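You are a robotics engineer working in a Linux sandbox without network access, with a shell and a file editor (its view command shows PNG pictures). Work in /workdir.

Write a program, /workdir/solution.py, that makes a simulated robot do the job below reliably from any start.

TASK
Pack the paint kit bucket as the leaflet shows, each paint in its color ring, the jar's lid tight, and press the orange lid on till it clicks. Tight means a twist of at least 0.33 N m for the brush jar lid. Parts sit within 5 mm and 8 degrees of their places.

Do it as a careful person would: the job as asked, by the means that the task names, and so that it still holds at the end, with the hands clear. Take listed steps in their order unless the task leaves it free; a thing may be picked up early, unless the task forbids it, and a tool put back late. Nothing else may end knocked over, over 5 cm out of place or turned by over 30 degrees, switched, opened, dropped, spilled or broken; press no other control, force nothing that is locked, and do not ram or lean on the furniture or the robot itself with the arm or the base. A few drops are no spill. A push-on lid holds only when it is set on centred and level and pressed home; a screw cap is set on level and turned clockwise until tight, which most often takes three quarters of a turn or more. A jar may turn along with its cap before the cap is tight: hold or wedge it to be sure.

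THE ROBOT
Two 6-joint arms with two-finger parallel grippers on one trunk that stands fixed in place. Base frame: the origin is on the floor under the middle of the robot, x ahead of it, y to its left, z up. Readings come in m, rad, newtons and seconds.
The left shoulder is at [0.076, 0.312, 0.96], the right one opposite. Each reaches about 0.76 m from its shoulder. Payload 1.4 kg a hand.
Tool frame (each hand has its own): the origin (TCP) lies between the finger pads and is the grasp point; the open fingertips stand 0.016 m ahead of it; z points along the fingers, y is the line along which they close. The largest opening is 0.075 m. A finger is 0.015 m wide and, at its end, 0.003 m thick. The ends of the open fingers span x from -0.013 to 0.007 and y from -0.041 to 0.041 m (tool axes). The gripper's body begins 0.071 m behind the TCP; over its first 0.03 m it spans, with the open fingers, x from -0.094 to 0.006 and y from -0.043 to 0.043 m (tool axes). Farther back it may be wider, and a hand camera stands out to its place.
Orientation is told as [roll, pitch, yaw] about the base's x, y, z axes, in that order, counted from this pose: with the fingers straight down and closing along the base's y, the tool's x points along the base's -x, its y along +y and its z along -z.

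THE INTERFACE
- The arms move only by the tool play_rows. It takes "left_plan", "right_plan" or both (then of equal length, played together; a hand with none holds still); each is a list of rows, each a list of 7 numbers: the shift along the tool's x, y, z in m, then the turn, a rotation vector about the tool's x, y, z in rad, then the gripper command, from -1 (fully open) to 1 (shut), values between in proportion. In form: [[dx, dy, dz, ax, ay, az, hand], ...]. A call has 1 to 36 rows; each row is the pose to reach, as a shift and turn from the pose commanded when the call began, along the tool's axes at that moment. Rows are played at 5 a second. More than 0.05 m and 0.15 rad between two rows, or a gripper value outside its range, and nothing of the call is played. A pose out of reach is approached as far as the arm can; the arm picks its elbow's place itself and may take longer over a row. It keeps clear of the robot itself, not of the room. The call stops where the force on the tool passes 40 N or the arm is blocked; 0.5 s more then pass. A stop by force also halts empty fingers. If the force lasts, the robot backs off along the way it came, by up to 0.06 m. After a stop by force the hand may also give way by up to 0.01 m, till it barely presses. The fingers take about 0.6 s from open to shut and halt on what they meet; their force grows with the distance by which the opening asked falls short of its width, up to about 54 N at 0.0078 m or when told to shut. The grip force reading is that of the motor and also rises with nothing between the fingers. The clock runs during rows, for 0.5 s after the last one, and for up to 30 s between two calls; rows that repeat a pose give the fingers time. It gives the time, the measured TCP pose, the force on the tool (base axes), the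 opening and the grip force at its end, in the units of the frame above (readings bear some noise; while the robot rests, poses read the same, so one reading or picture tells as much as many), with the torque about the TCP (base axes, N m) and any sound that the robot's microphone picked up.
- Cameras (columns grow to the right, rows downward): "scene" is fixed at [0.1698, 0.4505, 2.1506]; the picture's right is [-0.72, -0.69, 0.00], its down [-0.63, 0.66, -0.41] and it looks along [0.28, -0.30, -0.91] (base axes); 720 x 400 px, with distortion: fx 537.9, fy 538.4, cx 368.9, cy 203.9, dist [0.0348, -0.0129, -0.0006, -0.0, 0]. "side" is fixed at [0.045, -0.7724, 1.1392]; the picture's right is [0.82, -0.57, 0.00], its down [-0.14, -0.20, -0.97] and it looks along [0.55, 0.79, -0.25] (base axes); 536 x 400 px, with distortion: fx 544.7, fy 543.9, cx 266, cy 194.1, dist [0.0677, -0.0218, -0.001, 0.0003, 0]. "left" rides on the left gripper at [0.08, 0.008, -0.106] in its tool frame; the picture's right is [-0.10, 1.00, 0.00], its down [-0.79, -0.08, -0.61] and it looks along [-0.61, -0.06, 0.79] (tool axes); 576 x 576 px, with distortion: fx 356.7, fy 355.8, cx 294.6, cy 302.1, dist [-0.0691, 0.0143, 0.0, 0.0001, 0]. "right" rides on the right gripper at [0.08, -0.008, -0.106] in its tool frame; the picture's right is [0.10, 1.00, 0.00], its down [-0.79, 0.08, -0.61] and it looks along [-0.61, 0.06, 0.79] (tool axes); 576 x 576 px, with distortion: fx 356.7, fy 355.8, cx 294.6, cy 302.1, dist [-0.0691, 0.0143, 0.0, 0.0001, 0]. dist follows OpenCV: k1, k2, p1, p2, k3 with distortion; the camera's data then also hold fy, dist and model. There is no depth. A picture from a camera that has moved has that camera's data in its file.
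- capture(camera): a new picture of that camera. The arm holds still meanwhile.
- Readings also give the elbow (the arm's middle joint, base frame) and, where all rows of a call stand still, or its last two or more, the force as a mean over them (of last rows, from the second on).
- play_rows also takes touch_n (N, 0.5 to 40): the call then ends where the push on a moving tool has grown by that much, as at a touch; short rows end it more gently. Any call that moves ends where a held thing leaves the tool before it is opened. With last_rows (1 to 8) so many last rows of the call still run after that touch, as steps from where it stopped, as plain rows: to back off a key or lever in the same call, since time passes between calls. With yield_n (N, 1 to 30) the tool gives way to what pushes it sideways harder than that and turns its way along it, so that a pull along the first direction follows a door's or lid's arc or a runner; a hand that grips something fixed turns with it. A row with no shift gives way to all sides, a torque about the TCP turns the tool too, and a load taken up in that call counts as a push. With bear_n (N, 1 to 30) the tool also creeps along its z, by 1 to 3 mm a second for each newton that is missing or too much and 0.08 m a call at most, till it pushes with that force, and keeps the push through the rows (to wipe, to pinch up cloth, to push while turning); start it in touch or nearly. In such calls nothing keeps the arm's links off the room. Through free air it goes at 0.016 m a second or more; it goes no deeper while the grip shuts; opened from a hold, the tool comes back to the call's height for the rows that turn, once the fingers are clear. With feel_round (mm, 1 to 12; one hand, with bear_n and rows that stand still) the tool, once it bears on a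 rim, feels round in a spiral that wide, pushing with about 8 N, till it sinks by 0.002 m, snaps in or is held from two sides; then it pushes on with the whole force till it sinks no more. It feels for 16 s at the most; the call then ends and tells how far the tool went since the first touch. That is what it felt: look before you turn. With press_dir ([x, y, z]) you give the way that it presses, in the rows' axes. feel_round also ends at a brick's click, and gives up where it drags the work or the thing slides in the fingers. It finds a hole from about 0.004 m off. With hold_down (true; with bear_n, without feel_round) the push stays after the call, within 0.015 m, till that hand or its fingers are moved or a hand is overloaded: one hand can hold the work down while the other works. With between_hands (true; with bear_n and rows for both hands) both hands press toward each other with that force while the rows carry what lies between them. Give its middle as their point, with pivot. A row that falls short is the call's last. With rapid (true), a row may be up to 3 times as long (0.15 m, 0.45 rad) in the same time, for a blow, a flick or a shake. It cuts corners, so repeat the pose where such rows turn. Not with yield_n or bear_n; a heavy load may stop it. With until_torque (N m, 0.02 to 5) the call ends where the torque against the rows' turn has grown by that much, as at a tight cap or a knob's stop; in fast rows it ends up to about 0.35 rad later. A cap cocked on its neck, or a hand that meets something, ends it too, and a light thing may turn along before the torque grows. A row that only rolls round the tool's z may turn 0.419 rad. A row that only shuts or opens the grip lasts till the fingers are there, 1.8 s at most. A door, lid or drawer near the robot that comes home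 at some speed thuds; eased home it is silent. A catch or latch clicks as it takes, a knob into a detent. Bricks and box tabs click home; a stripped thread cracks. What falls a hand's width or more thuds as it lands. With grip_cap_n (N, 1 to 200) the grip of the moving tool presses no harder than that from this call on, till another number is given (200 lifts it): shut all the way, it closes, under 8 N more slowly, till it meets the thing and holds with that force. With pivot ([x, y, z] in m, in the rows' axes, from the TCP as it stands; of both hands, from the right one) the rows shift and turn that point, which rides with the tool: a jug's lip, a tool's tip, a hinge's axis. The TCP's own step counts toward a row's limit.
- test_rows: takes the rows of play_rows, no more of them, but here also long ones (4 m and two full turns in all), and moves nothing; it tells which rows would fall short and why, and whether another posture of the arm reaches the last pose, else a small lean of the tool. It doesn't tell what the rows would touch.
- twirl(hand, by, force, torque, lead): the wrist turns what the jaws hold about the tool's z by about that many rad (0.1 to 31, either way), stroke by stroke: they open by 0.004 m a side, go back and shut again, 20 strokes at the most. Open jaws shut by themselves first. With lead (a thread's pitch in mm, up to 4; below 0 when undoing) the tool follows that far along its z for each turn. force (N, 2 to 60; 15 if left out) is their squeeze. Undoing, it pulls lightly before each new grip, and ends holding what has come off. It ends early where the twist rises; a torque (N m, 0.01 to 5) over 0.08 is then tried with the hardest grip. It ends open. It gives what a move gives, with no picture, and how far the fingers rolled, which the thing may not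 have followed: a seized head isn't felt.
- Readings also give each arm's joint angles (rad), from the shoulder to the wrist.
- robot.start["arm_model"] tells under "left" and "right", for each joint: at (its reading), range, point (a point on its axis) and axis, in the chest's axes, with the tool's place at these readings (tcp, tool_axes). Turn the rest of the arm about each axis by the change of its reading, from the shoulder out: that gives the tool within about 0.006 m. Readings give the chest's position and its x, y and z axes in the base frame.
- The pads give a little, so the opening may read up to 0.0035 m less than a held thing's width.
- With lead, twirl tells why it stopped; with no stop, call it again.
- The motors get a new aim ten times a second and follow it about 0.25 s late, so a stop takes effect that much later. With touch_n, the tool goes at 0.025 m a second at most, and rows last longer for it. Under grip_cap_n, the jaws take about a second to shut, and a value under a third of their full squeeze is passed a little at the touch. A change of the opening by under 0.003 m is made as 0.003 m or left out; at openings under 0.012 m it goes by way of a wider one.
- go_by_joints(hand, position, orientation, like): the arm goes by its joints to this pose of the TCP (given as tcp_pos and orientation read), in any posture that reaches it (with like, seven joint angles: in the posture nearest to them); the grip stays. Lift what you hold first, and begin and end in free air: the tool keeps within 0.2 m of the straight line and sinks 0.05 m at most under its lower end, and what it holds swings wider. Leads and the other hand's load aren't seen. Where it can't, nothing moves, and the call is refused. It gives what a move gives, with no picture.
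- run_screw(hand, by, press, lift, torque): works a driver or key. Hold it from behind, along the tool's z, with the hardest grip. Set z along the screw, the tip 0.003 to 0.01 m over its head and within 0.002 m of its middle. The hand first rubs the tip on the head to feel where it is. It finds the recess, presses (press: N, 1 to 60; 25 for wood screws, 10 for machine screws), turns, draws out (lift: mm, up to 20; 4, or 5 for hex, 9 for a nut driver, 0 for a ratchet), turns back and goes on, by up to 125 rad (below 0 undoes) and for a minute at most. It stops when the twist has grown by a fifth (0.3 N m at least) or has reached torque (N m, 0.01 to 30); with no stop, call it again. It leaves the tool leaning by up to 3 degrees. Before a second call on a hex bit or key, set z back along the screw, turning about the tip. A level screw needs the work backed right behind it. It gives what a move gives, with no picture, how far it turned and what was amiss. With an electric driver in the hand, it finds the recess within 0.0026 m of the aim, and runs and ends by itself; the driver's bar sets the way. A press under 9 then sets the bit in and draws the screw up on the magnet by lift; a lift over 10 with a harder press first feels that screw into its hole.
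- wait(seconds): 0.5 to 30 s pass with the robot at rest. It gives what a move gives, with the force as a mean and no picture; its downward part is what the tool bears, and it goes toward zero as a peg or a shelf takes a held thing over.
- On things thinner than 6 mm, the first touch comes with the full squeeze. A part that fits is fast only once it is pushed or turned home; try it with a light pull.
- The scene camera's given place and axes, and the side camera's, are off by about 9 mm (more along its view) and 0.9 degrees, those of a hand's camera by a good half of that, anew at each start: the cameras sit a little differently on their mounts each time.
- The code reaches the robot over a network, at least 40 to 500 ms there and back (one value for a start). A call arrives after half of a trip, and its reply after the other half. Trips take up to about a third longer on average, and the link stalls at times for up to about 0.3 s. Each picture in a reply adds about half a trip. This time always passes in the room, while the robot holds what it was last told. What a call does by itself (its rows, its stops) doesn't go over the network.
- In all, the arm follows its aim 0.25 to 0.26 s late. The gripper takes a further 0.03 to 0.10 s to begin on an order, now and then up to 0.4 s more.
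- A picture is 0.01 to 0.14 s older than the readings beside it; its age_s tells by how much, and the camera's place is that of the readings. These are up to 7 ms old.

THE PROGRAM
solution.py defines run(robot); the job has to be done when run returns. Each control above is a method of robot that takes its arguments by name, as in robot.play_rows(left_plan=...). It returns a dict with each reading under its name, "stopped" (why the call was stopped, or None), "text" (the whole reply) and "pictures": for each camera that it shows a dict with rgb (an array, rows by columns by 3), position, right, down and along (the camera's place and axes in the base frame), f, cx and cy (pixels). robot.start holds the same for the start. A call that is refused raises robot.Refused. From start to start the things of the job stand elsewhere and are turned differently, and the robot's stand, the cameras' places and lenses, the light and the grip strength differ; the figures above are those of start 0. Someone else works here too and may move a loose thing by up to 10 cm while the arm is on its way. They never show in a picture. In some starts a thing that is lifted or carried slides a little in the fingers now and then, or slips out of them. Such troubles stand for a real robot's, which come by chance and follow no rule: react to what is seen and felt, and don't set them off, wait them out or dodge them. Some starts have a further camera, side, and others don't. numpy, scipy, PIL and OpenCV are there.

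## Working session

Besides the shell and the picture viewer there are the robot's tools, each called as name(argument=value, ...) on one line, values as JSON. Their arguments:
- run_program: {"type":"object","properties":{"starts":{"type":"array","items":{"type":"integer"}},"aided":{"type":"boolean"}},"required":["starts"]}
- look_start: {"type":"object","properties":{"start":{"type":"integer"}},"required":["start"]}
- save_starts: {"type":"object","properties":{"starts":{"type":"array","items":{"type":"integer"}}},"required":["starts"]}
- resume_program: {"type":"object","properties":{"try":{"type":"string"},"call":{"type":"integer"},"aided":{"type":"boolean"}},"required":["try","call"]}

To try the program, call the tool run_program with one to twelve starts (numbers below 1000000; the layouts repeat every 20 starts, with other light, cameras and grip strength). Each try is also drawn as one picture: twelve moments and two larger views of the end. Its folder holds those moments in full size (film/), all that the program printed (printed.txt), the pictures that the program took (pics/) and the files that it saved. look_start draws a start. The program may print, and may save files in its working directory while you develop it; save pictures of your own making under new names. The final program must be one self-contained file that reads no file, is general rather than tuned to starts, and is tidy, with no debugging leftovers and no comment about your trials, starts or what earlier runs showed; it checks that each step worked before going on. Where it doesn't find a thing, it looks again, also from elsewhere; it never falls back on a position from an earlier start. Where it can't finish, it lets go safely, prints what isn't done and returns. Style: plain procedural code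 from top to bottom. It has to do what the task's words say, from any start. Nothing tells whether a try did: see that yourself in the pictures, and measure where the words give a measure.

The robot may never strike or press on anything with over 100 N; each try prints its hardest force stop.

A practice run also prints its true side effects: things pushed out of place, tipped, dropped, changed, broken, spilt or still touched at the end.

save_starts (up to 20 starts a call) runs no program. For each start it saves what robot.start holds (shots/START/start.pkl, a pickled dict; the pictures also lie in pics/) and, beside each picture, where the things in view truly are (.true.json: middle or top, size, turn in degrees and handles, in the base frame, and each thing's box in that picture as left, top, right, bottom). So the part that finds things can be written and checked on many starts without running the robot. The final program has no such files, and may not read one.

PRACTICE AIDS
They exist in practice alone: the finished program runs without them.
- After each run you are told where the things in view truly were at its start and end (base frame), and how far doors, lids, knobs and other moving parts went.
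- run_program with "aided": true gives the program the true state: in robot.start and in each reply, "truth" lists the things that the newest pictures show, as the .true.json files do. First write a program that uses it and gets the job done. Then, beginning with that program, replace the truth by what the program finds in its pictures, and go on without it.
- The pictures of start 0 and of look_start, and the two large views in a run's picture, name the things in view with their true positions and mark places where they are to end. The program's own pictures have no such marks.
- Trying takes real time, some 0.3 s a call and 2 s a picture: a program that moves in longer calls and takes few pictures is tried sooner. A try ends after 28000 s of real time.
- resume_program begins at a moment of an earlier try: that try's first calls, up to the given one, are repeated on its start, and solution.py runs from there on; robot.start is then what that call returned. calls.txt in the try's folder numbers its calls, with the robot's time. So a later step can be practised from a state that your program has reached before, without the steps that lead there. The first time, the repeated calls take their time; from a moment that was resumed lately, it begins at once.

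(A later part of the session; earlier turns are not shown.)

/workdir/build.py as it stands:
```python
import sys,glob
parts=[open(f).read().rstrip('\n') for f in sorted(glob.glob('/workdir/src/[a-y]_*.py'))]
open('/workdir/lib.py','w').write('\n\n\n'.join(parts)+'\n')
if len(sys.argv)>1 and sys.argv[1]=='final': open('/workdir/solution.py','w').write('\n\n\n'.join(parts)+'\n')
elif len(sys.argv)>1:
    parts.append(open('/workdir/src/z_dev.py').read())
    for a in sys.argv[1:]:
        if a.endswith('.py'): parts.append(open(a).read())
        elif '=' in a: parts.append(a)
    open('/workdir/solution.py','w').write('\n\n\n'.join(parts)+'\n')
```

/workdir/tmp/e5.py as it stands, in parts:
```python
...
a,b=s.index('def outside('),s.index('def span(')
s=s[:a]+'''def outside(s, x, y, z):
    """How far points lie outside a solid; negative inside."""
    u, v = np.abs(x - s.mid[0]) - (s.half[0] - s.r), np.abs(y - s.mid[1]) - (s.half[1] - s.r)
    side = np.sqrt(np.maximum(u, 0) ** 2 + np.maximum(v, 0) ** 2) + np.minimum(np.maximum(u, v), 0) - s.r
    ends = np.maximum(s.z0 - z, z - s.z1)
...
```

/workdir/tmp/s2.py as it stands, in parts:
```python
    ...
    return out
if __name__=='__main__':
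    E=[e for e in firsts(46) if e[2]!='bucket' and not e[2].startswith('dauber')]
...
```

```bash
cd /workdir; ps aux | grep python | head; grep "FAIL\|BLIND" tmp/ps0.txt | head -30; wc -l tmp/ps0.txt; tail -3 tmp/ps0.txt; ./sm 59 | tail -40; awk 'length>132{print FILENAME": "FNR}' src/*.py
```

```text
agent    18047  0.0  0.0   4320  2696 ?        S    10:06   0:00 grep python
98 tmp/ps0.txt
297 050_start39 ok 22 brush 1:r5.6>(465,-427) brush 2:r5.1>(420,-249) cap:r4.8>(427,-399) dauber 1:l5.5>(414,137) dauber 2:r5.4>(578,-427) | bucket:l5.2>(449,-29) caddy:r5.3 jar:l4.5 cap:r4.3 tray:r4.8 brush 1:r4.2 brush 2:r4.4 dauber 1:l5.5 dauber 2:r5.4
298 052_start50 ok 26 MOVED blue (428,195) brush 1:r5.1>(415,-315) brush 2:r5.6>(458,-430) cap:r5.4>(591,-421) dauber 1:r5.7>(546,-403) dauber 2:r5.6>(420,-177) | bucket:r5.2>(454,-39) caddy:r5.3 jar:l4.4 cap:r5.5>(470,-307) cap:r4.4 tray:r4.8 brush 1:r4.2 brush 2:r4.6 dauber 1:r5.4 dauber 2:r3.8
299 058_start73 ok 27 brush 1:r5.5>(450,-409) brush 2:r5.6>(404,-258) cap:r5.2>(579,-403) dauber 1:l5.5>(397,353) dauber 2:r5.7>(407,-363) | bucket:l5.2>(459,-33) caddy:r5.3 jar:l4.4 cap:r5.5>(459,-291) cap:r4.3 tray:r4.8 brush 1:r3.9 brush 2:r4.4 dauber 1:l5.6 dauber 2:r5.6
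#### /workdir/runs/059_start71

24 tray [578] R37/-0 NOTE found_anew tray by [80.2  3.3 -0. ] TAKE-FAIL[592] R52/2 v 
25 brush 1 [628] R30/-0 v 
26 brush 2 [662] R0/90 v 
27 dauber 1 [690] L10/45 v 
28 dauber 2 [718] R8/0 xv 
29 lid [758] NOTE found_anew lid by [-0.  -0.1  1.1] NOTE found_anew lid by [50.1 -0.   0.2] draw_near draw_near L37/-90 v {play_rows {} heard: snap} END real 1758 

src/z_dev.py: 10
src/z_dev.py: 19
src/z_dev.py: 20
src/z_dev.py: 27
src/z_dev.py: 28
src/z_dev.py: 30
src/z_dev.py: 32
src/z_dev.py: 39
src/z_dev.py: 42
src/z_dev.py: 47
src/z_dev.py: 60
src/z_dev.py: 64
src/z_dev.py: 65
src/z_dev.py: 75
src/z_dev.py: 90
src/z_dev.py: 91
src/z_dev.py: 94
src/z_dev.py: 119
src/z_dev.py: 143
```

```bash
cd /workdir; python build.py final; python -m py_compile solution.py && wc -l solution.py; grep -n "open(\|pickle\|truth\|np.save\|imwrite\|RESUME\|VERB" solution.py | head; cp solution.py final_060.py; python -m pyflakes solution.py 2>&1 | head
```

```text
2102 solution.py
python3.13: No module named pyflakes
```

run_program(starts=[80,81,82,83,84,85,86,87,88,89,90,91])

```text
start 80: the program ran to its end; ended at 1638 s after 811 calls; force stops 0; side effects: none; picture: runs/060_start80/film.png
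truly, at the start (base frame, m): paint caddy middle [0.505, -0.29, 0.791], turned -90.0 degrees; travel paint middle [0.455, 0.253, 0.79], turned -16.0 degrees; travel paint middle [0.525, 0.385, 0.79], turned 95.0 degrees; travel paint middle [0.455, 0.385, 0.79], turned -90.0 degrees; travel paint middle [0.525, 0.253, 0.79], turned 169.0 degrees; travel paint middle [0.455, 0.187, 0.79], turned 21.0 degrees; travel paint middle [0.455, 0.319, 0.79], turned -53.0 degrees; varnish bottle middle [0.525, 0.319, 0.79], turned -10.0 degrees; brush jar middle [0.525, 0.187, 0.787], turned -90.0 degrees; brush tray middle [0.68, -0.295, 0.766], turned -90.0 degrees; short foam brush middle [0.445, -0.01, 0.757], turned -90.0 degrees; sponge dauber middle [0.45, -0.14, 0.764], turned -90.0 degrees; short foam brush middle [0.5, -0.01, 0.757], turned -90.0 degrees; sponge dauber middle [0.515, -0.14, 0.764], turned -90.0 degrees; brush jar lid middle [0.455, 0.13, 0.757], turned -90.0 degrees; paint kit lid middle [0.665, 0.285, 0.768], turned -90.0 degrees
truly, at the end (base frame, m): paint caddy middle [0.45, -0.027, 0.795], turned -94.0 degrees; travel paint middle [0.415, 0.046, 0.798], turned -105.0 degrees; travel paint middle [0.412, 0.0, 0.798], turned -14.0 degrees; travel paint middle [0.409, -0.046, 0.798], turned 156.0 degrees; travel paint middle [0.492, 0.039, 0.798], turned 178.0 degrees; travel paint middle [0.49, -0.006, 0.798], turned -16.0 degrees; travel paint middle [0.486, -0.051, 0.798], turned -106.0 degrees; varnish bottle middle [0.482, -0.098, 0.798], turned -63.0 degrees; brush jar middle [0.408, -0.093, 0.795], turned -180.0 degrees; brush tray middle [0.452, -0.027, 0.864], turned -93.0 degrees; short foam brush middle [0.497, -0.031, 0.859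], turned -94.0 degrees; sponge dauber middle [0.455, 0.04, 0.866], turned 172.0 degrees; short foam brush middle [0.407, -0.027, 0.859], turned -93.0 degrees; sponge dauber middle [0.45, -0.092, 0.866], turned -156.0 degrees; brush jar lid middle [0.408, -0.093, 0.828], turned 156.0 degrees; paint kit lid middle [0.451, -0.027, 0.893], turned -93.0 degrees
the jar's lid is tight: 0.64 N m
the kit is packed and its lid has clicked

start 81: the program ran to its end; ended at 1482 s after 790 calls; force stops 0; side effects: none; picture: runs/060_start81/film.png
truly, at the start (base frame, m): paint caddy middle [0.505, -0.29, 0.791], turned -90.0 degrees; travel paint middle [0.455, 0.253, 0.79], turned -16.0 degrees; travel paint middle [0.525, 0.385, 0.79], turned 95.0 degrees; travel paint middle [0.455, 0.385, 0.79], turned -90.0 degrees; travel paint middle [0.525, 0.253, 0.79], turned 169.0 degrees; travel paint middle [0.455, 0.187, 0.79], turned 21.0 degrees; travel paint middle [0.455, 0.319, 0.79], turned -53.0 degrees; varnish bottle middle [0.525, 0.319, 0.79], turned -10.0 degrees; brush jar middle [0.525, 0.187, 0.787], turned -90.0 degrees; brush tray middle [0.68, -0.295, 0.766], turned -90.0 degrees; short foam brush middle [0.445, -0.01, 0.757], turned -90.0 degrees; sponge dauber middle [0.45, -0.14, 0.764], turned -90.0 degrees; short foam brush middle [0.5, -0.01, 0.757], turned -90.0 degrees; sponge dauber middle [0.515, -0.14, 0.764], turned -90.0 degrees; brush jar lid middle [0.455, 0.13, 0.757], turned -90.0 degrees; paint kit lid middle [0.665, 0.285, 0.768], turned -90.0 degrees
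truly, at the end (base frame, m): paint caddy middle [0.472, -0.019, 0.795], turned -89.0 degrees; travel paint middle [0.431, 0.051, 0.798], turned -101.0 degrees; travel paint middle [0.432, 0.005, 0.798], turned -13.0 degrees; travel paint middle [0.433, -0.041, 0.798], turned -178.0 degrees; travel paint middle [0.509, 0.051, 0.798], turned -179.0 degrees; travel paint middle [0.511, 0.005, 0.798], turned -11.0 degrees; travel paint middle [0.511, -0.04, 0.798], turned -104.0 degrees; varnish bottle middle [0.512, -0.087, 0.798], turned -72.0 degrees; brush jar middle [0.437, -0.087, 0.795], turned -142.0 degrees; brush tray middle [0.472, -0.019, 0.864], turned -88.0 degrees; short foam brush middle [0.518, -0.019, 0.859], turned -88.0 degrees; sponge dauber middle [0.474, -0.084, 0.866], turned -61.0 degrees; short foam brush middle [0.425, -0.023, 0.859], turned -89.0 degrees; sponge dauber middle [0.468, 0.046, 0.866], turned -4.0 degrees; brush jar lid middle [0.437, -0.087, 0.829], turned 173.0 degrees; paint kit lid middle [0.473, -0.018, 0.893], turned -88.0 degrees
the jar's lid is tight: 0.62 N m
the kit is packed and its lid has clicked

start 82: the program ran to its end; ended at 1586 s after 793 calls; force stops 0; side effects: none; picture: runs/060_start82/film.png
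truly, at the start (base frame, m): paint caddy middle [0.505, -0.29, 0.791], turned -90.0 degrees; travel paint middle [0.455, 0.253, 0.79], turned -16.0 degrees; travel paint middle [0.525, 0.385, 0.79], turned 95.0 degrees; travel paint middle [0.455, 0.385, 0.79], turned -90.0 degrees; travel paint middle [0.525, 0.253, 0.79], turned 169.0 degrees; travel paint middle [0.455, 0.187, 0.79], turned 21.0 degrees; travel paint middle [0.455, 0.319, 0.79], turned -53.0 degrees; varnish bottle middle [0.525, 0.319, 0.79], turned -10.0 degrees; brush jar middle [0.525, 0.187, 0.787], turned -90.0 degrees; brush tray middle [0.68, -0.295, 0.766], turned -90.0 degrees; short foam brush middle [0.445, -0.01, 0.757], turned -90.0 degrees; sponge dauber middle [0.45, -0.14, 0.764], turned -90.0 degrees; short foam brush middle [0.5, -0.01, 0.757], turned -90.0 degrees; sponge dauber middle [0.515, -0.14, 0.764], turned -90.0 degrees; brush jar lid middle [0.455, 0.13, 0.757], turned -90.0 degrees; paint kit lid middle [0.665, 0.285, 0.768], turned -90.0 degrees
truly, at the end (base frame, m): paint caddy middle [0.462, -0.021, 0.795], turned -90.0 degrees; travel paint middle [0.422, 0.048, 0.798], turned 61.0 degrees; travel paint middle [0.423, 0.002, 0.798], turned -12.0 degrees; travel paint middle [0.423, -0.044, 0.798], turned 162.0 degrees; travel paint middle [0.5, 0.048, 0.798], turned 179.0 degrees; travel paint middle [0.5, 0.002, 0.798], turned -9.0 degrees; travel paint middle [0.502, -0.044, 0.798], turned -113.0 degrees; varnish bottle middle [0.499, -0.089, 0.798], turned -67.0 degrees; brush jar middle [0.427, -0.09, 0.795], turned -124.0 degrees; brush tray middle [0.462, -0.019, 0.864], turned -89.0 degrees; short foam brush middle [0.415, -0.021, 0.859],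 turned -89.0 degrees; sponge dauber middle [0.461, -0.085, 0.866], turned -125.0 degrees; short foam brush middle [0.508, -0.021, 0.859], turned -89.0 degrees; sponge dauber middle [0.46, 0.047, 0.866], turned 175.0 degrees; brush jar lid middle [0.427, -0.09, 0.829], turned 65.0 degrees; paint kit lid middle [0.463, -0.02, 0.893], turned -89.0 degrees
the jar's lid is tight: 0.62 N m
the kit is packed and its lid has clicked

start 83: the program ran to its end; ended at 1709 s after 774 calls; force stops 0; side effects: none; picture: runs/060_start83/film.png
truly, at the start (base frame, m): paint caddy middle [0.505, -0.29, 0.791], turned -90.0 degrees; travel paint middle [0.455, 0.253, 0.79], turned -16.0 degrees; travel paint middle [0.525, 0.385, 0.79], turned 95.0 degrees; travel paint middle [0.455, 0.385, 0.79], turned -90.0 degrees; travel paint middle [0.525, 0.253, 0.79], turned 169.0 degrees; travel paint middle [0.455, 0.187, 0.79], turned 21.0 degrees; travel paint middle [0.455, 0.319, 0.79], turned -53.0 degrees; varnish bottle middle [0.525, 0.319, 0.79], turned -10.0 degrees; brush jar middle [0.525, 0.187, 0.787], turned -90.0 degrees; brush tray middle [0.68, -0.295, 0.766], turned -90.0 degrees; short foam brush middle [0.445, -0.01, 0.757], turned -90.0 degrees; sponge dauber middle [0.45, -0.14, 0.764], turned -90.0 degrees; short foam brush middle [0.5, -0.01, 0.757], turned -90.0 degrees; sponge dauber middle [0.515, -0.14, 0.764], turned -90.0 degrees; brush jar lid middle [0.455, 0.13, 0.757], turned -90.0 degrees; paint kit lid middle [0.665, 0.285, 0.768], turned -90.0 degrees
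truly, at the end (base frame, m): paint caddy middle [0.481, -0.032, 0.795], turned -90.0 degrees; travel paint middle [0.441, 0.038, 0.798], turned -105.0 degrees; travel paint middle [0.441, -0.009, 0.798], turned -11.0 degrees; travel paint middle [0.442, -0.054, 0.798], turned -179.0 degrees; travel paint middle [0.519, 0.036, 0.798], turned -180.0 degrees; travel paint middle [0.52, -0.01, 0.798], turned -14.0 degrees; travel paint middle [0.52, -0.054, 0.798], turned -92.0 degrees; varnish bottle middle [0.519, -0.1, 0.798], turned -74.0 degrees; brush jar middle [0.446, -0.1, 0.795], turned 173.0 degrees; brush tray middle [0.482, -0.032, 0.864], turned -89.0 degrees; short foam brush middle [0.527, -0.034, 0.859], turned -89.0 degrees; short foam brush middle [0.435, -0.031, 0.859], turned -89.0 degrees; sponge dauber middle [0.481, -0.097, 0.866], turned -35.0 degrees; brush jar lid middle [0.446, -0.1, 0.829], turned 172.0 degrees; paint kit lid middle [0.483, -0.032, 0.893], turned -89.0 degrees
the jar's lid is tight: 0.61 N m
the kit is packed and its lid has clicked

start 84: the program ran to its end; ended at 1962 s after 1040 calls; force stops 0; side effects: none; picture: runs/060_start84/film.png
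truly, at the start (base frame, m): paint caddy middle [0.505, -0.29, 0.791], turned -90.0 degrees; travel paint middle [0.455, 0.253, 0.79], turned -16.0 degrees; travel paint middle [0.525, 0.385, 0.79], turned 95.0 degrees; travel paint middle [0.455, 0.385, 0.79], turned -90.0 degrees; travel paint middle [0.525, 0.253, 0.79], turned 169.0 degrees; travel paint middle [0.455, 0.187, 0.79], turned 21.0 degrees; travel paint middle [0.455, 0.319, 0.79], turned -53.0 degrees; varnish bottle middle [0.525, 0.319, 0.79], turned -10.0 degrees; brush jar middle [0.525, 0.187, 0.787], turned -90.0 degrees; brush tray middle [0.68, -0.295, 0.766], turned -90.0 degrees; short foam brush middle [0.445, -0.01, 0.757], turned -90.0 degrees; sponge dauber middle [0.45, -0.14, 0.764], turned -90.0 degrees; short foam brush middle [0.5, -0.01, 0.757], turned -90.0 degrees; sponge dauber middle [0.515, -0.14, 0.764], turned -90.0 degrees; brush jar lid middle [0.455, 0.13, 0.757], turned -90.0 degrees; paint kit lid middle [0.665, 0.285, 0.768], turned -90.0 degrees
truly, at the end (base frame, m): paint caddy middle [0.46, -0.029, 0.795], turned -90.0 degrees; travel paint middle [0.421, 0.04, 0.798], turned 62.0 degrees; travel paint middle [0.421, -0.005, 0.798], turned -11.0 degrees; travel paint middle [0.421, -0.051, 0.798], turned 162.0 degrees; travel paint middle [0.498, 0.04, 0.798], turned 169.0 degrees; travel paint middle [0.5, -0.006, 0.798], turned -11.0 degrees; travel paint middle [0.498, -0.051, 0.798], turned -96.0 degrees; varnish bottle middle [0.498, -0.096, 0.798], turned -53.0 degrees; brush jar middle [0.425, -0.096, 0.795], turned -172.0 degrees; brush tray middle [0.459, -0.027, 0.864], turned -90.0 degrees; short foam brush middle [0.411, -0.028, 0.859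], turned -90.0 degrees; sponge dauber middle [0.457, -0.094, 0.866], turned -90.0 degrees; short foam brush middle [0.504, -0.029, 0.859], turned -91.0 degrees; sponge dauber middle [0.459, 0.041, 0.866], turned 169.0 degrees; brush jar lid middle [0.425, -0.096, 0.829], turned -177.0 degrees; paint kit lid middle [0.46, -0.027, 0.893], turned -91.0 degrees
the jar's lid is tight: 0.60 N m
the kit is packed and its lid has clicked

start 85: the program ran to its end; ended at 1602 s after 837 calls; force stops 0; side effects: none; picture: runs/060_start85/film.png
truly, at the start (base frame, m): paint caddy middle [0.505, -0.29, 0.791], turned -90.0 degrees; travel paint middle [0.455, 0.253, 0.79], turned -16.0 degrees; travel paint middle [0.525, 0.385, 0.79], turned 95.0 degrees; travel paint middle [0.455, 0.385, 0.79], turned -90.0 degrees; travel paint middle [0.525, 0.253, 0.79], turned 169.0 degrees; travel paint middle [0.455, 0.187, 0.79], turned 21.0 degrees; travel paint middle [0.455, 0.319, 0.79], turned -53.0 degrees; varnish bottle middle [0.525, 0.319, 0.79], turned -10.0 degrees; brush jar middle [0.525, 0.187, 0.787], turned -90.0 degrees; brush tray middle [0.68, -0.295, 0.766], turned -90.0 degrees; short foam brush middle [0.445, -0.01, 0.757], turned -90.0 degrees; sponge dauber middle [0.45, -0.14, 0.764], turned -90.0 degrees; short foam brush middle [0.5, -0.01, 0.757], turned -90.0 degrees; sponge dauber middle [0.515, -0.14, 0.764], turned -90.0 degrees; brush jar lid middle [0.455, 0.13, 0.757], turned -90.0 degrees; paint kit lid middle [0.665, 0.285, 0.768], turned -90.0 degrees
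truly, at the end (base frame, m): paint caddy middle [0.46, -0.018, 0.795], turned -91.0 degrees; travel paint middle [0.422, 0.053, 0.798], turned -108.0 degrees; travel paint middle [0.421, 0.007, 0.798], turned -9.0 degrees; travel paint middle [0.421, -0.039, 0.798], turned 164.0 degrees; travel paint middle [0.5, 0.05, 0.798], turned -179.0 degrees; travel paint middle [0.498, 0.004, 0.798], turned -15.0 degrees; travel paint middle [0.498, -0.041, 0.798], turned -99.0 degrees; varnish bottle middle [0.497, -0.086, 0.798], turned -62.0 degrees; brush jar middle [0.424, -0.086, 0.795], turned -177.0 degrees; brush tray middle [0.462, -0.019, 0.864], turned -91.0 degrees; short foam brush middle [0.415, -0.018, 0.859], turned -91.0 degrees; sponge dauber middle [0.461, -0.086, 0.866], turned 90.0 degrees; short foam brush middle [0.508, -0.021, 0.859], turned -90.0 degrees; sponge dauber middle [0.462, 0.049, 0.866], turned 162.0 degrees; brush jar lid middle [0.424, -0.086, 0.829], turned 27.0 degrees; paint kit lid middle [0.461, -0.019, 0.893], turned -91.0 degrees
the jar's lid is tight: 0.65 N m
the kit is packed and its lid has clicked

start 86: the program ran to its end; ended at 2175 s after 1048 calls; force stops 0; side effects: none; picture: runs/060_start86/film.png
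truly, at the start (base frame, m): paint caddy middle [0.505, -0.29, 0.791], turned -90.0 degrees; travel paint middle [0.455, 0.253, 0.79], turned -16.0 degrees; travel paint middle [0.525, 0.385, 0.79], turned 95.0 degrees; travel paint middle [0.455, 0.385, 0.79], turned -90.0 degrees; travel paint middle [0.525, 0.253, 0.79], turned 169.0 degrees; travel paint middle [0.455, 0.187, 0.79], turned 21.0 degrees; travel paint middle [0.455, 0.319, 0.79], turned -53.0 degrees; varnish bottle middle [0.525, 0.319, 0.79], turned -10.0 degrees; brush jar middle [0.525, 0.187, 0.787], turned -90.0 degrees; brush tray middle [0.68, -0.295, 0.766], turned -90.0 degrees; short foam brush middle [0.445, -0.01, 0.757], turned -90.0 degrees; sponge dauber middle [0.45, -0.14, 0.764], turned -90.0 degrees; short foam brush middle [0.5, -0.01, 0.757], turned -90.0 degrees; sponge dauber middle [0.515, -0.14, 0.764], turned -90.0 degrees; brush jar lid middle [0.455, 0.13, 0.757], turned -90.0 degrees; paint kit lid middle [0.665, 0.285, 0.768], turned -90.0 degrees
truly, at the end (base frame, m): paint caddy middle [0.451, -0.038, 0.795], turned -96.0 degrees; travel paint middle [0.42, 0.035, 0.798], turned 49.0 degrees; travel paint middle [0.414, -0.011, 0.798], turned -166.0 degrees; travel paint middle [0.409, -0.056, 0.798], turned 165.0 degrees; travel paint middle [0.496, 0.025, 0.798], turned 179.0 degrees; travel paint middle [0.492, -0.02, 0.798], turned -16.0 degrees; travel paint middle [0.487, -0.066, 0.798], turned -114.0 degrees; varnish bottle middle [0.48, -0.109, 0.798], turned -67.0 degrees; brush jar middle [0.407, -0.102, 0.795], turned 174.0 degrees; brush tray middle [0.451, -0.037, 0.864], turned -96.0 degrees; short foam brush middle [0.496, -0.044, 0.859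], turned -96.0 degrees; sponge dauber middle [0.443, -0.102, 0.866], turned -101.0 degrees; short foam brush middle [0.404, -0.035, 0.859], turned -96.0 degrees; sponge dauber middle [0.456, 0.03, 0.866], turned 163.0 degrees; brush jar lid middle [0.407, -0.102, 0.828], turned -102.0 degrees; paint kit lid middle [0.452, -0.037, 0.893], turned -96.0 degrees
the jar's lid is tight: 0.61 N m
the kit is packed and its lid has clicked

start 87: the program ran to its end; ended at 1557 s after 783 calls; force stops 0; side effects: none; picture: runs/060_start87/film.png
truly, at the start (base frame, m): paint caddy middle [0.505, -0.29, 0.791], turned -90.0 degrees; travel paint middle [0.455, 0.253, 0.79], turned -16.0 degrees; travel paint middle [0.525, 0.385, 0.79], turned 95.0 degrees; travel paint middle [0.455, 0.385, 0.79], turned -90.0 degrees; travel paint middle [0.525, 0.253, 0.79], turned 169.0 degrees; travel paint middle [0.455, 0.187, 0.79], turned 21.0 degrees; travel paint middle [0.455, 0.319, 0.79], turned -53.0 degrees; varnish bottle middle [0.525, 0.319, 0.79], turned -10.0 degrees; brush jar middle [0.525, 0.187, 0.787], turned -90.0 degrees; brush tray middle [0.68, -0.295, 0.766], turned -90.0 degrees; short foam brush middle [0.445, -0.01, 0.757], turned -90.0 degrees; sponge dauber middle [0.45, -0.14, 0.764], turned -90.0 degrees; short foam brush middle [0.5, -0.01, 0.757], turned -90.0 degrees; sponge dauber middle [0.515, -0.14, 0.764], turned -90.0 degrees; brush jar lid middle [0.455, 0.13, 0.757], turned -90.0 degrees; paint kit lid middle [0.665, 0.285, 0.768], turned -90.0 degrees
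truly, at the end (base frame, m): paint caddy middle [0.453, -0.026, 0.795], turned -91.0 degrees; travel paint middle [0.414, 0.044, 0.798], turned 62.0 degrees; travel paint middle [0.414, -0.002, 0.798], turned -11.0 degrees; travel paint middle [0.413, -0.048, 0.798], turned 163.0 degrees; travel paint middle [0.492, 0.042, 0.798], turned -173.0 degrees; travel paint middle [0.492, -0.003, 0.798], turned -13.0 degrees; travel paint middle [0.491, -0.049, 0.798], turned -101.0 degrees; varnish bottle middle [0.489, -0.095, 0.798], turned -58.0 degrees; brush jar middle [0.416, -0.094, 0.795], turned -152.0 degrees; brush tray middle [0.452, -0.025, 0.864], turned -90.0 degrees; short foam brush middle [0.405, -0.026, 0.859], turned -90.0 degrees; sponge dauber middle [0.452, 0.043, 0.866], turned 159.0 degrees; short foam brush middle [0.498, -0.028, 0.859], turned -91.0 degrees; sponge dauber middle [0.451, -0.092, 0.866], turned 96.0 degrees; brush jar lid middle [0.416, -0.094, 0.828], turned -24.0 degrees; paint kit lid middle [0.453, -0.025, 0.893], turned -90.0 degrees
the jar's lid is tight: 0.65 N m
the kit is packed and its lid has clicked

start 88: the program ran to its end; ended at 1560 s after 727 calls; force stops 0; side effects: none; picture: runs/060_start88/film.png
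truly, at the start (base frame, m): paint caddy middle [0.505, -0.29, 0.791], turned -90.0 degrees; travel paint middle [0.455, 0.253, 0.79], turned -16.0 degrees; travel paint middle [0.525, 0.385, 0.79], turned 95.0 degrees; travel paint middle [0.455, 0.385, 0.79], turned -90.0 degrees; travel paint middle [0.525, 0.253, 0.79], turned 169.0 degrees; travel paint middle [0.455, 0.187, 0.79], turned 21.0 degrees; travel paint middle [0.455, 0.319, 0.79], turned -53.0 degrees; varnish bottle middle [0.525, 0.319, 0.79], turned -10.0 degrees; brush jar middle [0.525, 0.187, 0.787], turned -90.0 degrees; brush tray middle [0.68, -0.295, 0.766], turned -90.0 degrees; short foam brush middle [0.445, -0.01, 0.757], turned -90.0 degrees; sponge dauber middle [0.45, -0.14, 0.764], turned -90.0 degrees; short foam brush middle [0.5, -0.01, 0.757], turned -90.0 degrees; sponge dauber middle [0.515, -0.14, 0.764], turned -90.0 degrees; brush jar lid middle [0.455, 0.13, 0.757], turned -90.0 degrees; paint kit lid middle [0.665, 0.285, 0.768], turned -90.0 degrees
truly, at the end (base frame, m): paint caddy middle [0.456, -0.03, 0.795], turned -92.0 degrees; travel paint middle [0.421, 0.042, 0.798], turned -105.0 degrees; travel paint middle [0.417, -0.004, 0.798], turned -8.0 degrees; travel paint middle [0.416, -0.05, 0.798], turned 159.0 degrees; travel paint middle [0.498, 0.037, 0.798], turned 177.0 degrees; travel paint middle [0.495, -0.009, 0.798], turned -13.0 degrees; travel paint middle [0.493, -0.054, 0.798], turned -102.0 degrees; varnish bottle middle [0.491, -0.099, 0.798], turned -76.0 degrees; brush jar middle [0.418, -0.097, 0.795], turned -159.0 degrees; brush tray middle [0.455, -0.03, 0.864], turned -92.0 degrees; short foam brush middle [0.407, -0.031, 0.859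], turned -92.0 degrees; sponge dauber middle [0.451, -0.096, 0.866], turned -94.0 degrees; short foam brush middle [0.501, -0.034, 0.859], turned -93.0 degrees; sponge dauber middle [0.455, 0.035, 0.866], turned -5.0 degrees; brush jar lid middle [0.418, -0.097, 0.829], turned 165.0 degrees; paint kit lid middle [0.455, -0.03, 0.893], turned -92.0 degrees
the jar's lid is tight: 0.63 N m
the kit is packed and its lid has clicked

start 89: the program ran to its end; ended at 1551 s after 826 calls; force stops 0; side effects: none; picture: runs/060_start89/film.png
truly, at the start (base frame, m): paint caddy middle [0.505, -0.29, 0.791], turned -90.0 degrees; travel paint middle [0.455, 0.253, 0.79], turned -16.0 degrees; travel paint middle [0.525, 0.385, 0.79], turned 95.0 degrees; travel paint middle [0.455, 0.385, 0.79], turned -90.0 degrees; travel paint middle [0.525, 0.253, 0.79], turned 169.0 degrees; travel paint middle [0.455, 0.187, 0.79], turned 21.0 degrees; travel paint middle [0.455, 0.319, 0.79], turned -53.0 degrees; varnish bottle middle [0.525, 0.319, 0.79], turned -10.0 degrees; brush jar middle [0.525, 0.187, 0.787], turned -90.0 degrees; brush tray middle [0.68, -0.295, 0.766], turned -90.0 degrees; short foam brush middle [0.445, -0.01, 0.757], turned -90.0 degrees; sponge dauber middle [0.45, -0.14, 0.764], turned -90.0 degrees; short foam brush middle [0.5, -0.01, 0.757], turned -90.0 degrees; sponge dauber middle [0.515, -0.14, 0.764], turned -90.0 degrees; brush jar lid middle [0.455, 0.13, 0.757], turned -90.0 degrees; paint kit lid middle [0.665, 0.285, 0.768], turned -90.0 degrees
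truly, at the end (base frame, m): paint caddy middle [0.462, -0.032, 0.795], turned -91.0 degrees; travel paint middle [0.424, 0.039, 0.798], turned -66.0 degrees; travel paint middle [0.422, -0.007, 0.798], turned 168.0 degrees; travel paint middle [0.423, -0.053, 0.798], turned 167.0 degrees; travel paint middle [0.501, 0.036, 0.798], turned -172.0 degrees; travel paint middle [0.501, -0.009, 0.798], turned -16.0 degrees; travel paint middle [0.5, -0.055, 0.798], turned -98.0 degrees; varnish bottle middle [0.498, -0.1, 0.798], turned -59.0 degrees; brush jar middle [0.425, -0.099, 0.795], turned -165.0 degrees; brush tray middle [0.462, -0.033, 0.864], turned -90.0 degrees; short foam brush middle [0.415, -0.035, 0.859], turned -91.0 degrees; sponge dauber middle [0.461, -0.101, 0.866], turned 88.0 degrees; short foam brush middle [0.508, -0.034, 0.859], turned -91.0 degrees; sponge dauber middle [0.461, 0.033, 0.866], turned -89.0 degrees; brush jar lid middle [0.425, -0.099, 0.829], turned 17.0 degrees; paint kit lid middle [0.462, -0.033, 0.893], turned -91.0 degrees
the jar's lid is tight: 0.67 N m
the kit is packed and its lid has clicked

start 90: the program ran to its end; ended at 1536 s after 809 calls; force stops 0; side effects: none; picture: runs/060_start90/film.png
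truly, at the start (base frame, m): paint caddy middle [0.505, -0.29, 0.791], turned -90.0 degrees; travel paint middle [0.455, 0.253, 0.79], turned -16.0 degrees; travel paint middle [0.525, 0.385, 0.79], turned 95.0 degrees; travel paint middle [0.455, 0.385, 0.79], turned -90.0 degrees; travel paint middle [0.525, 0.253, 0.79], turned 169.0 degrees; travel paint middle [0.455, 0.187, 0.79], turned 21.0 degrees; travel paint middle [0.455, 0.319, 0.79], turned -53.0 degrees; varnish bottle middle [0.525, 0.319, 0.79], turned -10.0 degrees; brush jar middle [0.525, 0.187, 0.787], turned -90.0 degrees; brush tray middle [0.68, -0.295, 0.766], turned -90.0 degrees; short foam brush middle [0.445, -0.01, 0.757], turned -90.0 degrees; sponge dauber middle [0.45, -0.14, 0.764], turned -90.0 degrees; short foam brush middle [0.5, -0.01, 0.757], turned -90.0 degrees; sponge dauber middle [0.515, -0.14, 0.764], turned -90.0 degrees; brush jar lid middle [0.455, 0.13, 0.757], turned -90.0 degrees; paint kit lid middle [0.665, 0.285, 0.768], turned -90.0 degrees
truly, at the end (base frame, m): paint caddy middle [0.451, -0.021, 0.795], turned -90.0 degrees; travel paint middle [0.412, 0.049, 0.798], turned -106.0 degrees; travel paint middle [0.411, 0.003, 0.798], turned -9.0 degrees; travel paint middle [0.412, -0.044, 0.798], turned 159.0 degrees; travel paint middle [0.489, 0.047, 0.798], turned -180.0 degrees; travel paint middle [0.489, 0.002, 0.798], turned -8.0 degrees; travel paint middle [0.489, -0.044, 0.798], turned -97.0 degrees; varnish bottle middle [0.487, -0.09, 0.798], turned -57.0 degrees; brush jar middle [0.414, -0.09, 0.795], turned 161.0 degrees; brush tray middle [0.451, -0.022, 0.864], turned -89.0 degrees; short foam brush middle [0.497, -0.024, 0.859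], turned -89.0 degrees; sponge dauber middle [0.451, -0.089, 0.866], turned -94.0 degrees; short foam brush middle [0.404, -0.026, 0.859], turned -90.0 degrees; sponge dauber middle [0.45, 0.045, 0.866], turned 128.0 degrees; brush jar lid middle [0.414, -0.09, 0.829], turned 162.0 degrees; paint kit lid middle [0.452, -0.022, 0.893], turned -90.0 degrees
the jar's lid is tight: 0.65 N m
the kit is packed and its lid has clicked

start 91: the program ran to its end; ended at 1726 s after 868 calls; force stops 0; side effects: none; picture: runs/060_start91/film.png
truly, at the start (base frame, m): paint caddy middle [0.505, -0.29, 0.791], turned -90.0 degrees; travel paint middle [0.455, 0.253, 0.79], turned -16.0 degrees; travel paint middle [0.525, 0.385, 0.79], turned 95.0 degrees; travel paint middle [0.455, 0.385, 0.79], turned -90.0 degrees; travel paint middle [0.525, 0.253, 0.79], turned 169.0 degrees; travel paint middle [0.455, 0.187, 0.79], turned 21.0 degrees; travel paint middle [0.455, 0.319, 0.79], turned -53.0 degrees; varnish bottle middle [0.525, 0.319, 0.79], turned -10.0 degrees; brush jar middle [0.525, 0.187, 0.787], turned -90.0 degrees; brush tray middle [0.68, -0.295, 0.766], turned -90.0 degrees; short foam brush middle [0.445, -0.01, 0.757], turned -90.0 degrees; sponge dauber middle [0.45, -0.14, 0.764], turned -90.0 degrees; short foam brush middle [0.5, -0.01, 0.757], turned -90.0 degrees; sponge dauber middle [0.515, -0.14, 0.764], turned -90.0 degrees; brush jar lid middle [0.455, 0.13, 0.757], turned -90.0 degrees; paint kit lid middle [0.665, 0.285, 0.768], turned -90.0 degrees
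truly, at the end (base frame, m): paint caddy middle [0.469, -0.028, 0.795], turned -89.0 degrees; travel paint middle [0.428, 0.041, 0.798], turned -104.0 degrees; travel paint middle [0.429, -0.004, 0.798], turned -8.0 degrees; travel paint middle [0.431, -0.05, 0.798], turned 162.0 degrees; travel paint middle [0.506, 0.041, 0.798], turned -175.0 degrees; travel paint middle [0.506, -0.004, 0.798], turned -10.0 degrees; travel paint middle [0.508, -0.049, 0.798], turned -94.0 degrees; varnish bottle middle [0.509, -0.094, 0.798], turned -48.0 degrees; brush jar middle [0.435, -0.096, 0.795], turned -152.0 degrees; brush tray middle [0.469, -0.027, 0.864], turned -89.0 degrees; short foam brush middle [0.515, -0.028, 0.859], turned -88.0 degrees; sponge dauber middle [0.469, -0.093, 0.866], turned -94.0 degrees; short foam brush middle [0.422, -0.03, 0.859], turned -89.0 degrees; sponge dauber middle [0.467, 0.04, 0.866], turned 130.0 degrees; brush jar lid middle [0.435, -0.096, 0.829], turned 178.0 degrees; paint kit lid middle [0.47, -0.026, 0.893], turned -89.0 degrees
the jar's lid is tight: 0.63 N m
the kit is packed and its lid has clicked
```

View /workdir/runs/060_start83/film.png

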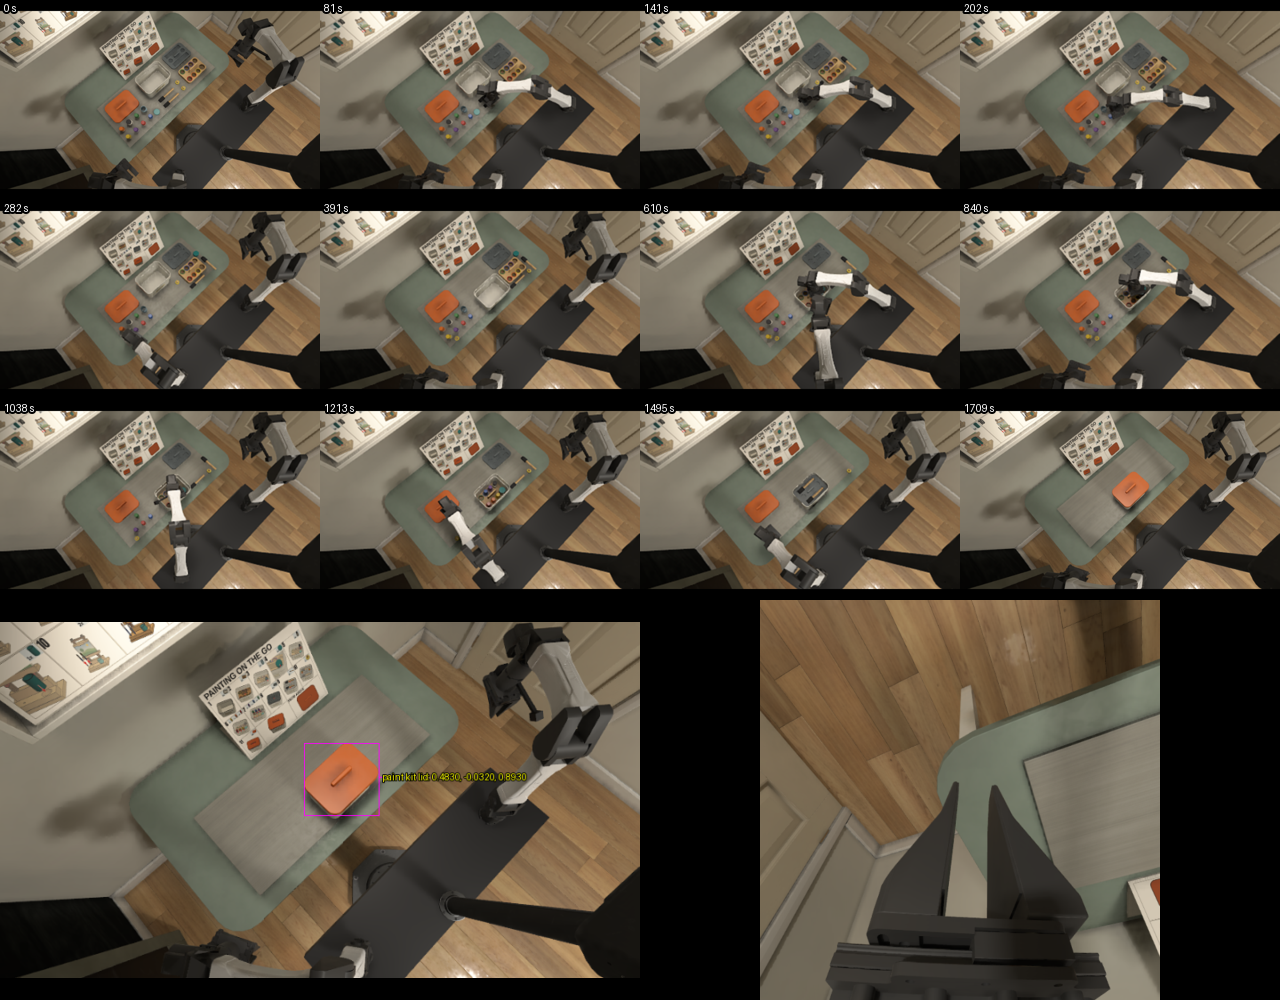

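```bash
cd /workdir; ls runs/060_start83 runs/060_start83/film; ls runs/060_start83/pics | wc -l; ls runs/060_start83/pics | tail -20; tail -5 runs/060_start83/calls.txt | cut -c1-200; cat m.py
```

```text
runs/060_start83:
calls.txt
film
film.png
pics
printed.txt
solution.py

runs/060_start83/film:
00_0s.png
01_81s.png
02_141s.png
03_202s.png
04_282s.png
05_391s.png
06_610s.png
07_840s.png
08_1038s.png
09_1213s.png
10_1495s.png
11_1709s.png
382
797_left.json
797_left.png
800_left.json
800_left.png
808_left.json
808_left.png
809_right.json
809_right.png
813_left.json
813_left.png
814_right.json
814_right.png
816_left.json
816_left.png
817_right.json
817_right.png
820_left.json
820_left.png
830_left.json
830_left.png
770 1696.7 s play_rows
771 1698.8 s play_rows
772 1699.1 s capture
773 1705.1 s play_rows
774 1709.2 s play_rows
import sys,glob,cv2,numpy as np
# usage: m.py run n1 n2 ... [crop=x0,y0,x1,y1] [k=scale] [raw]
run=glob.glob(f'/workdir/runs/{int(sys.argv[1]):03d}_*'+''.join(a[2:] for a in sys.argv if a.startswith('s=')))[0]; crop=None;k=None;ims=[];cols=3
for a in sys.argv[2:]:
    if a.startswith('crop='): crop=[int(v) for v in a[5:].split(',')]
    if a.startswith('k='): k=float(a[2:])
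    if a.startswith('c='): cols=int(a[2:])
for a in sys.argv[2:]:
    if a.isdigit():
        if 'raw' in sys.argv:
            import pickle; sys.path.insert(0,'/workdir'); im=cv2.imdecode(pickle.load(open(f'{run}/dbg/p{int(a):03d}.pkl','rb'))['picture']['rgb'],1)[...,::-1].copy()
        else: im=cv2.imread(f'{run}/dbg/p{int(a):03d}.jpg')
        if crop: im=im[crop[1]:crop[3],crop[0]:crop[2]]
        elif im.shape[0]==576: im=im[:500]
        im=cv2.resize(im,None,fx=k or .8,fy=k or .8,interpolation=cv2.INTER_AREA if (k or .8)<1 else cv2.INTER_CUBIC); cv2.putText(im,a,(4,16),0,.5,(0,255,255),1); ims.append(im)
h=max(i.shape[0] for i in ims); w=max(i.shape[1] for i in ims); ims=[np.pad(i,((0,h-i.shape[0]),(0,w-i.shape[1]),(0,0))) for i in ims]
cols=min(cols,len(ims)); ims+=[ims[0]*0]*(-len(ims)%cols)
cv2.imwrite('/workdir/tmp/a.png',np.vstack([np.hstack(ims[i:i+cols]) for i in range(0,len(ims),cols)]))
```

```bash
cd /workdir; cat > tmp/mont.py <<'E'
import sys,glob,cv2,numpy as np,os
def mont(files,cols=6,k=.4,out='/workdir/tmp/a.png',labels=None):
    ims=[]
    for i,f in enumerate(files):
        im=cv2.imread(f); im=cv2.resize(im,None,fx=k,fy=k,interpolation=cv2.INTER_AREA)
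        cv2.putText(im,(labels[i] if labels else os.path.basename(f)[:-4]),(4,16),0,.5,(0,255,255),1); ims.append(im)
    h=max(i.shape[0] for i in ims); w=max(i.shape[1] for i in ims); ims=[np.pad(i,((0,h-i.shape[0]),(0,w-i.shape[1]),(0,0))) for i in ims]
    cols=min(cols,len(ims)); ims+=[ims[0]*0]*(-len(ims)%cols)
    cv2.imwrite(out,np.vstack([np.hstack(ims[i:i+cols]) for i in range(0,len(ims),cols)]))
if __name__=='__main__':
    fs=sorted(glob.glob(f'/workdir/runs/{sys.argv[1]}/pics/*.png'),key=lambda f:int(os.path.basename(f).split('_')[0]))
    fs=[f for f in fs if 'left' in f or 'right' in f]
    mont(fs[int(sys.argv[2]):int(sys.argv[3]) or None])
E
python tmp/mont.py 060_start83 -30 0; ls runs/060_start83/pics/*.png | sed 's/.*_//' | sort | uniq -c; cat runs/060_start83/pics/830_left.json; grep -n "def close_bucket" -A70 src/i_lids.py | head -120
```

```text
     97 left.png
     91 right.png
      2 scene.png
      1 side.png
{"position": [0.4939, 0.1055, 0.9875], "right": [0.9917, -0.093, 0.0891], "down": [-0.1112, -0.2689, 0.9568], "along": [-0.065, -0.9587, -0.2769], "f": 356.7, "cx": 294.6, "cy": 302.1, "fy": 355.8, "dist": [-0.0691, 0.0143, 0.0, 0.0001, 0], "model": "radial", "age_s": 0.031}181:def close_bucket(w):
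182-    for _ in range(7):
183-        settle_doubts(w)
184-        things = known(w, ["lid"])
185-        plan = plan_carry(w, "lid", holds_now(w, "lid", things), SEATS["lid"], things)
186-        if plan and (plan.arm.holds or take(w, "lid", plan)) and press_home(w, plan.arm):
187-            let_go(w, plan.arm, SEATS["lid"])
188-            return
189-        if not plan and w.things["lid"].parent is None:
190-            draw_near(w, "lid")
191-    raise RuntimeError("the bucket's lid did not click")
```

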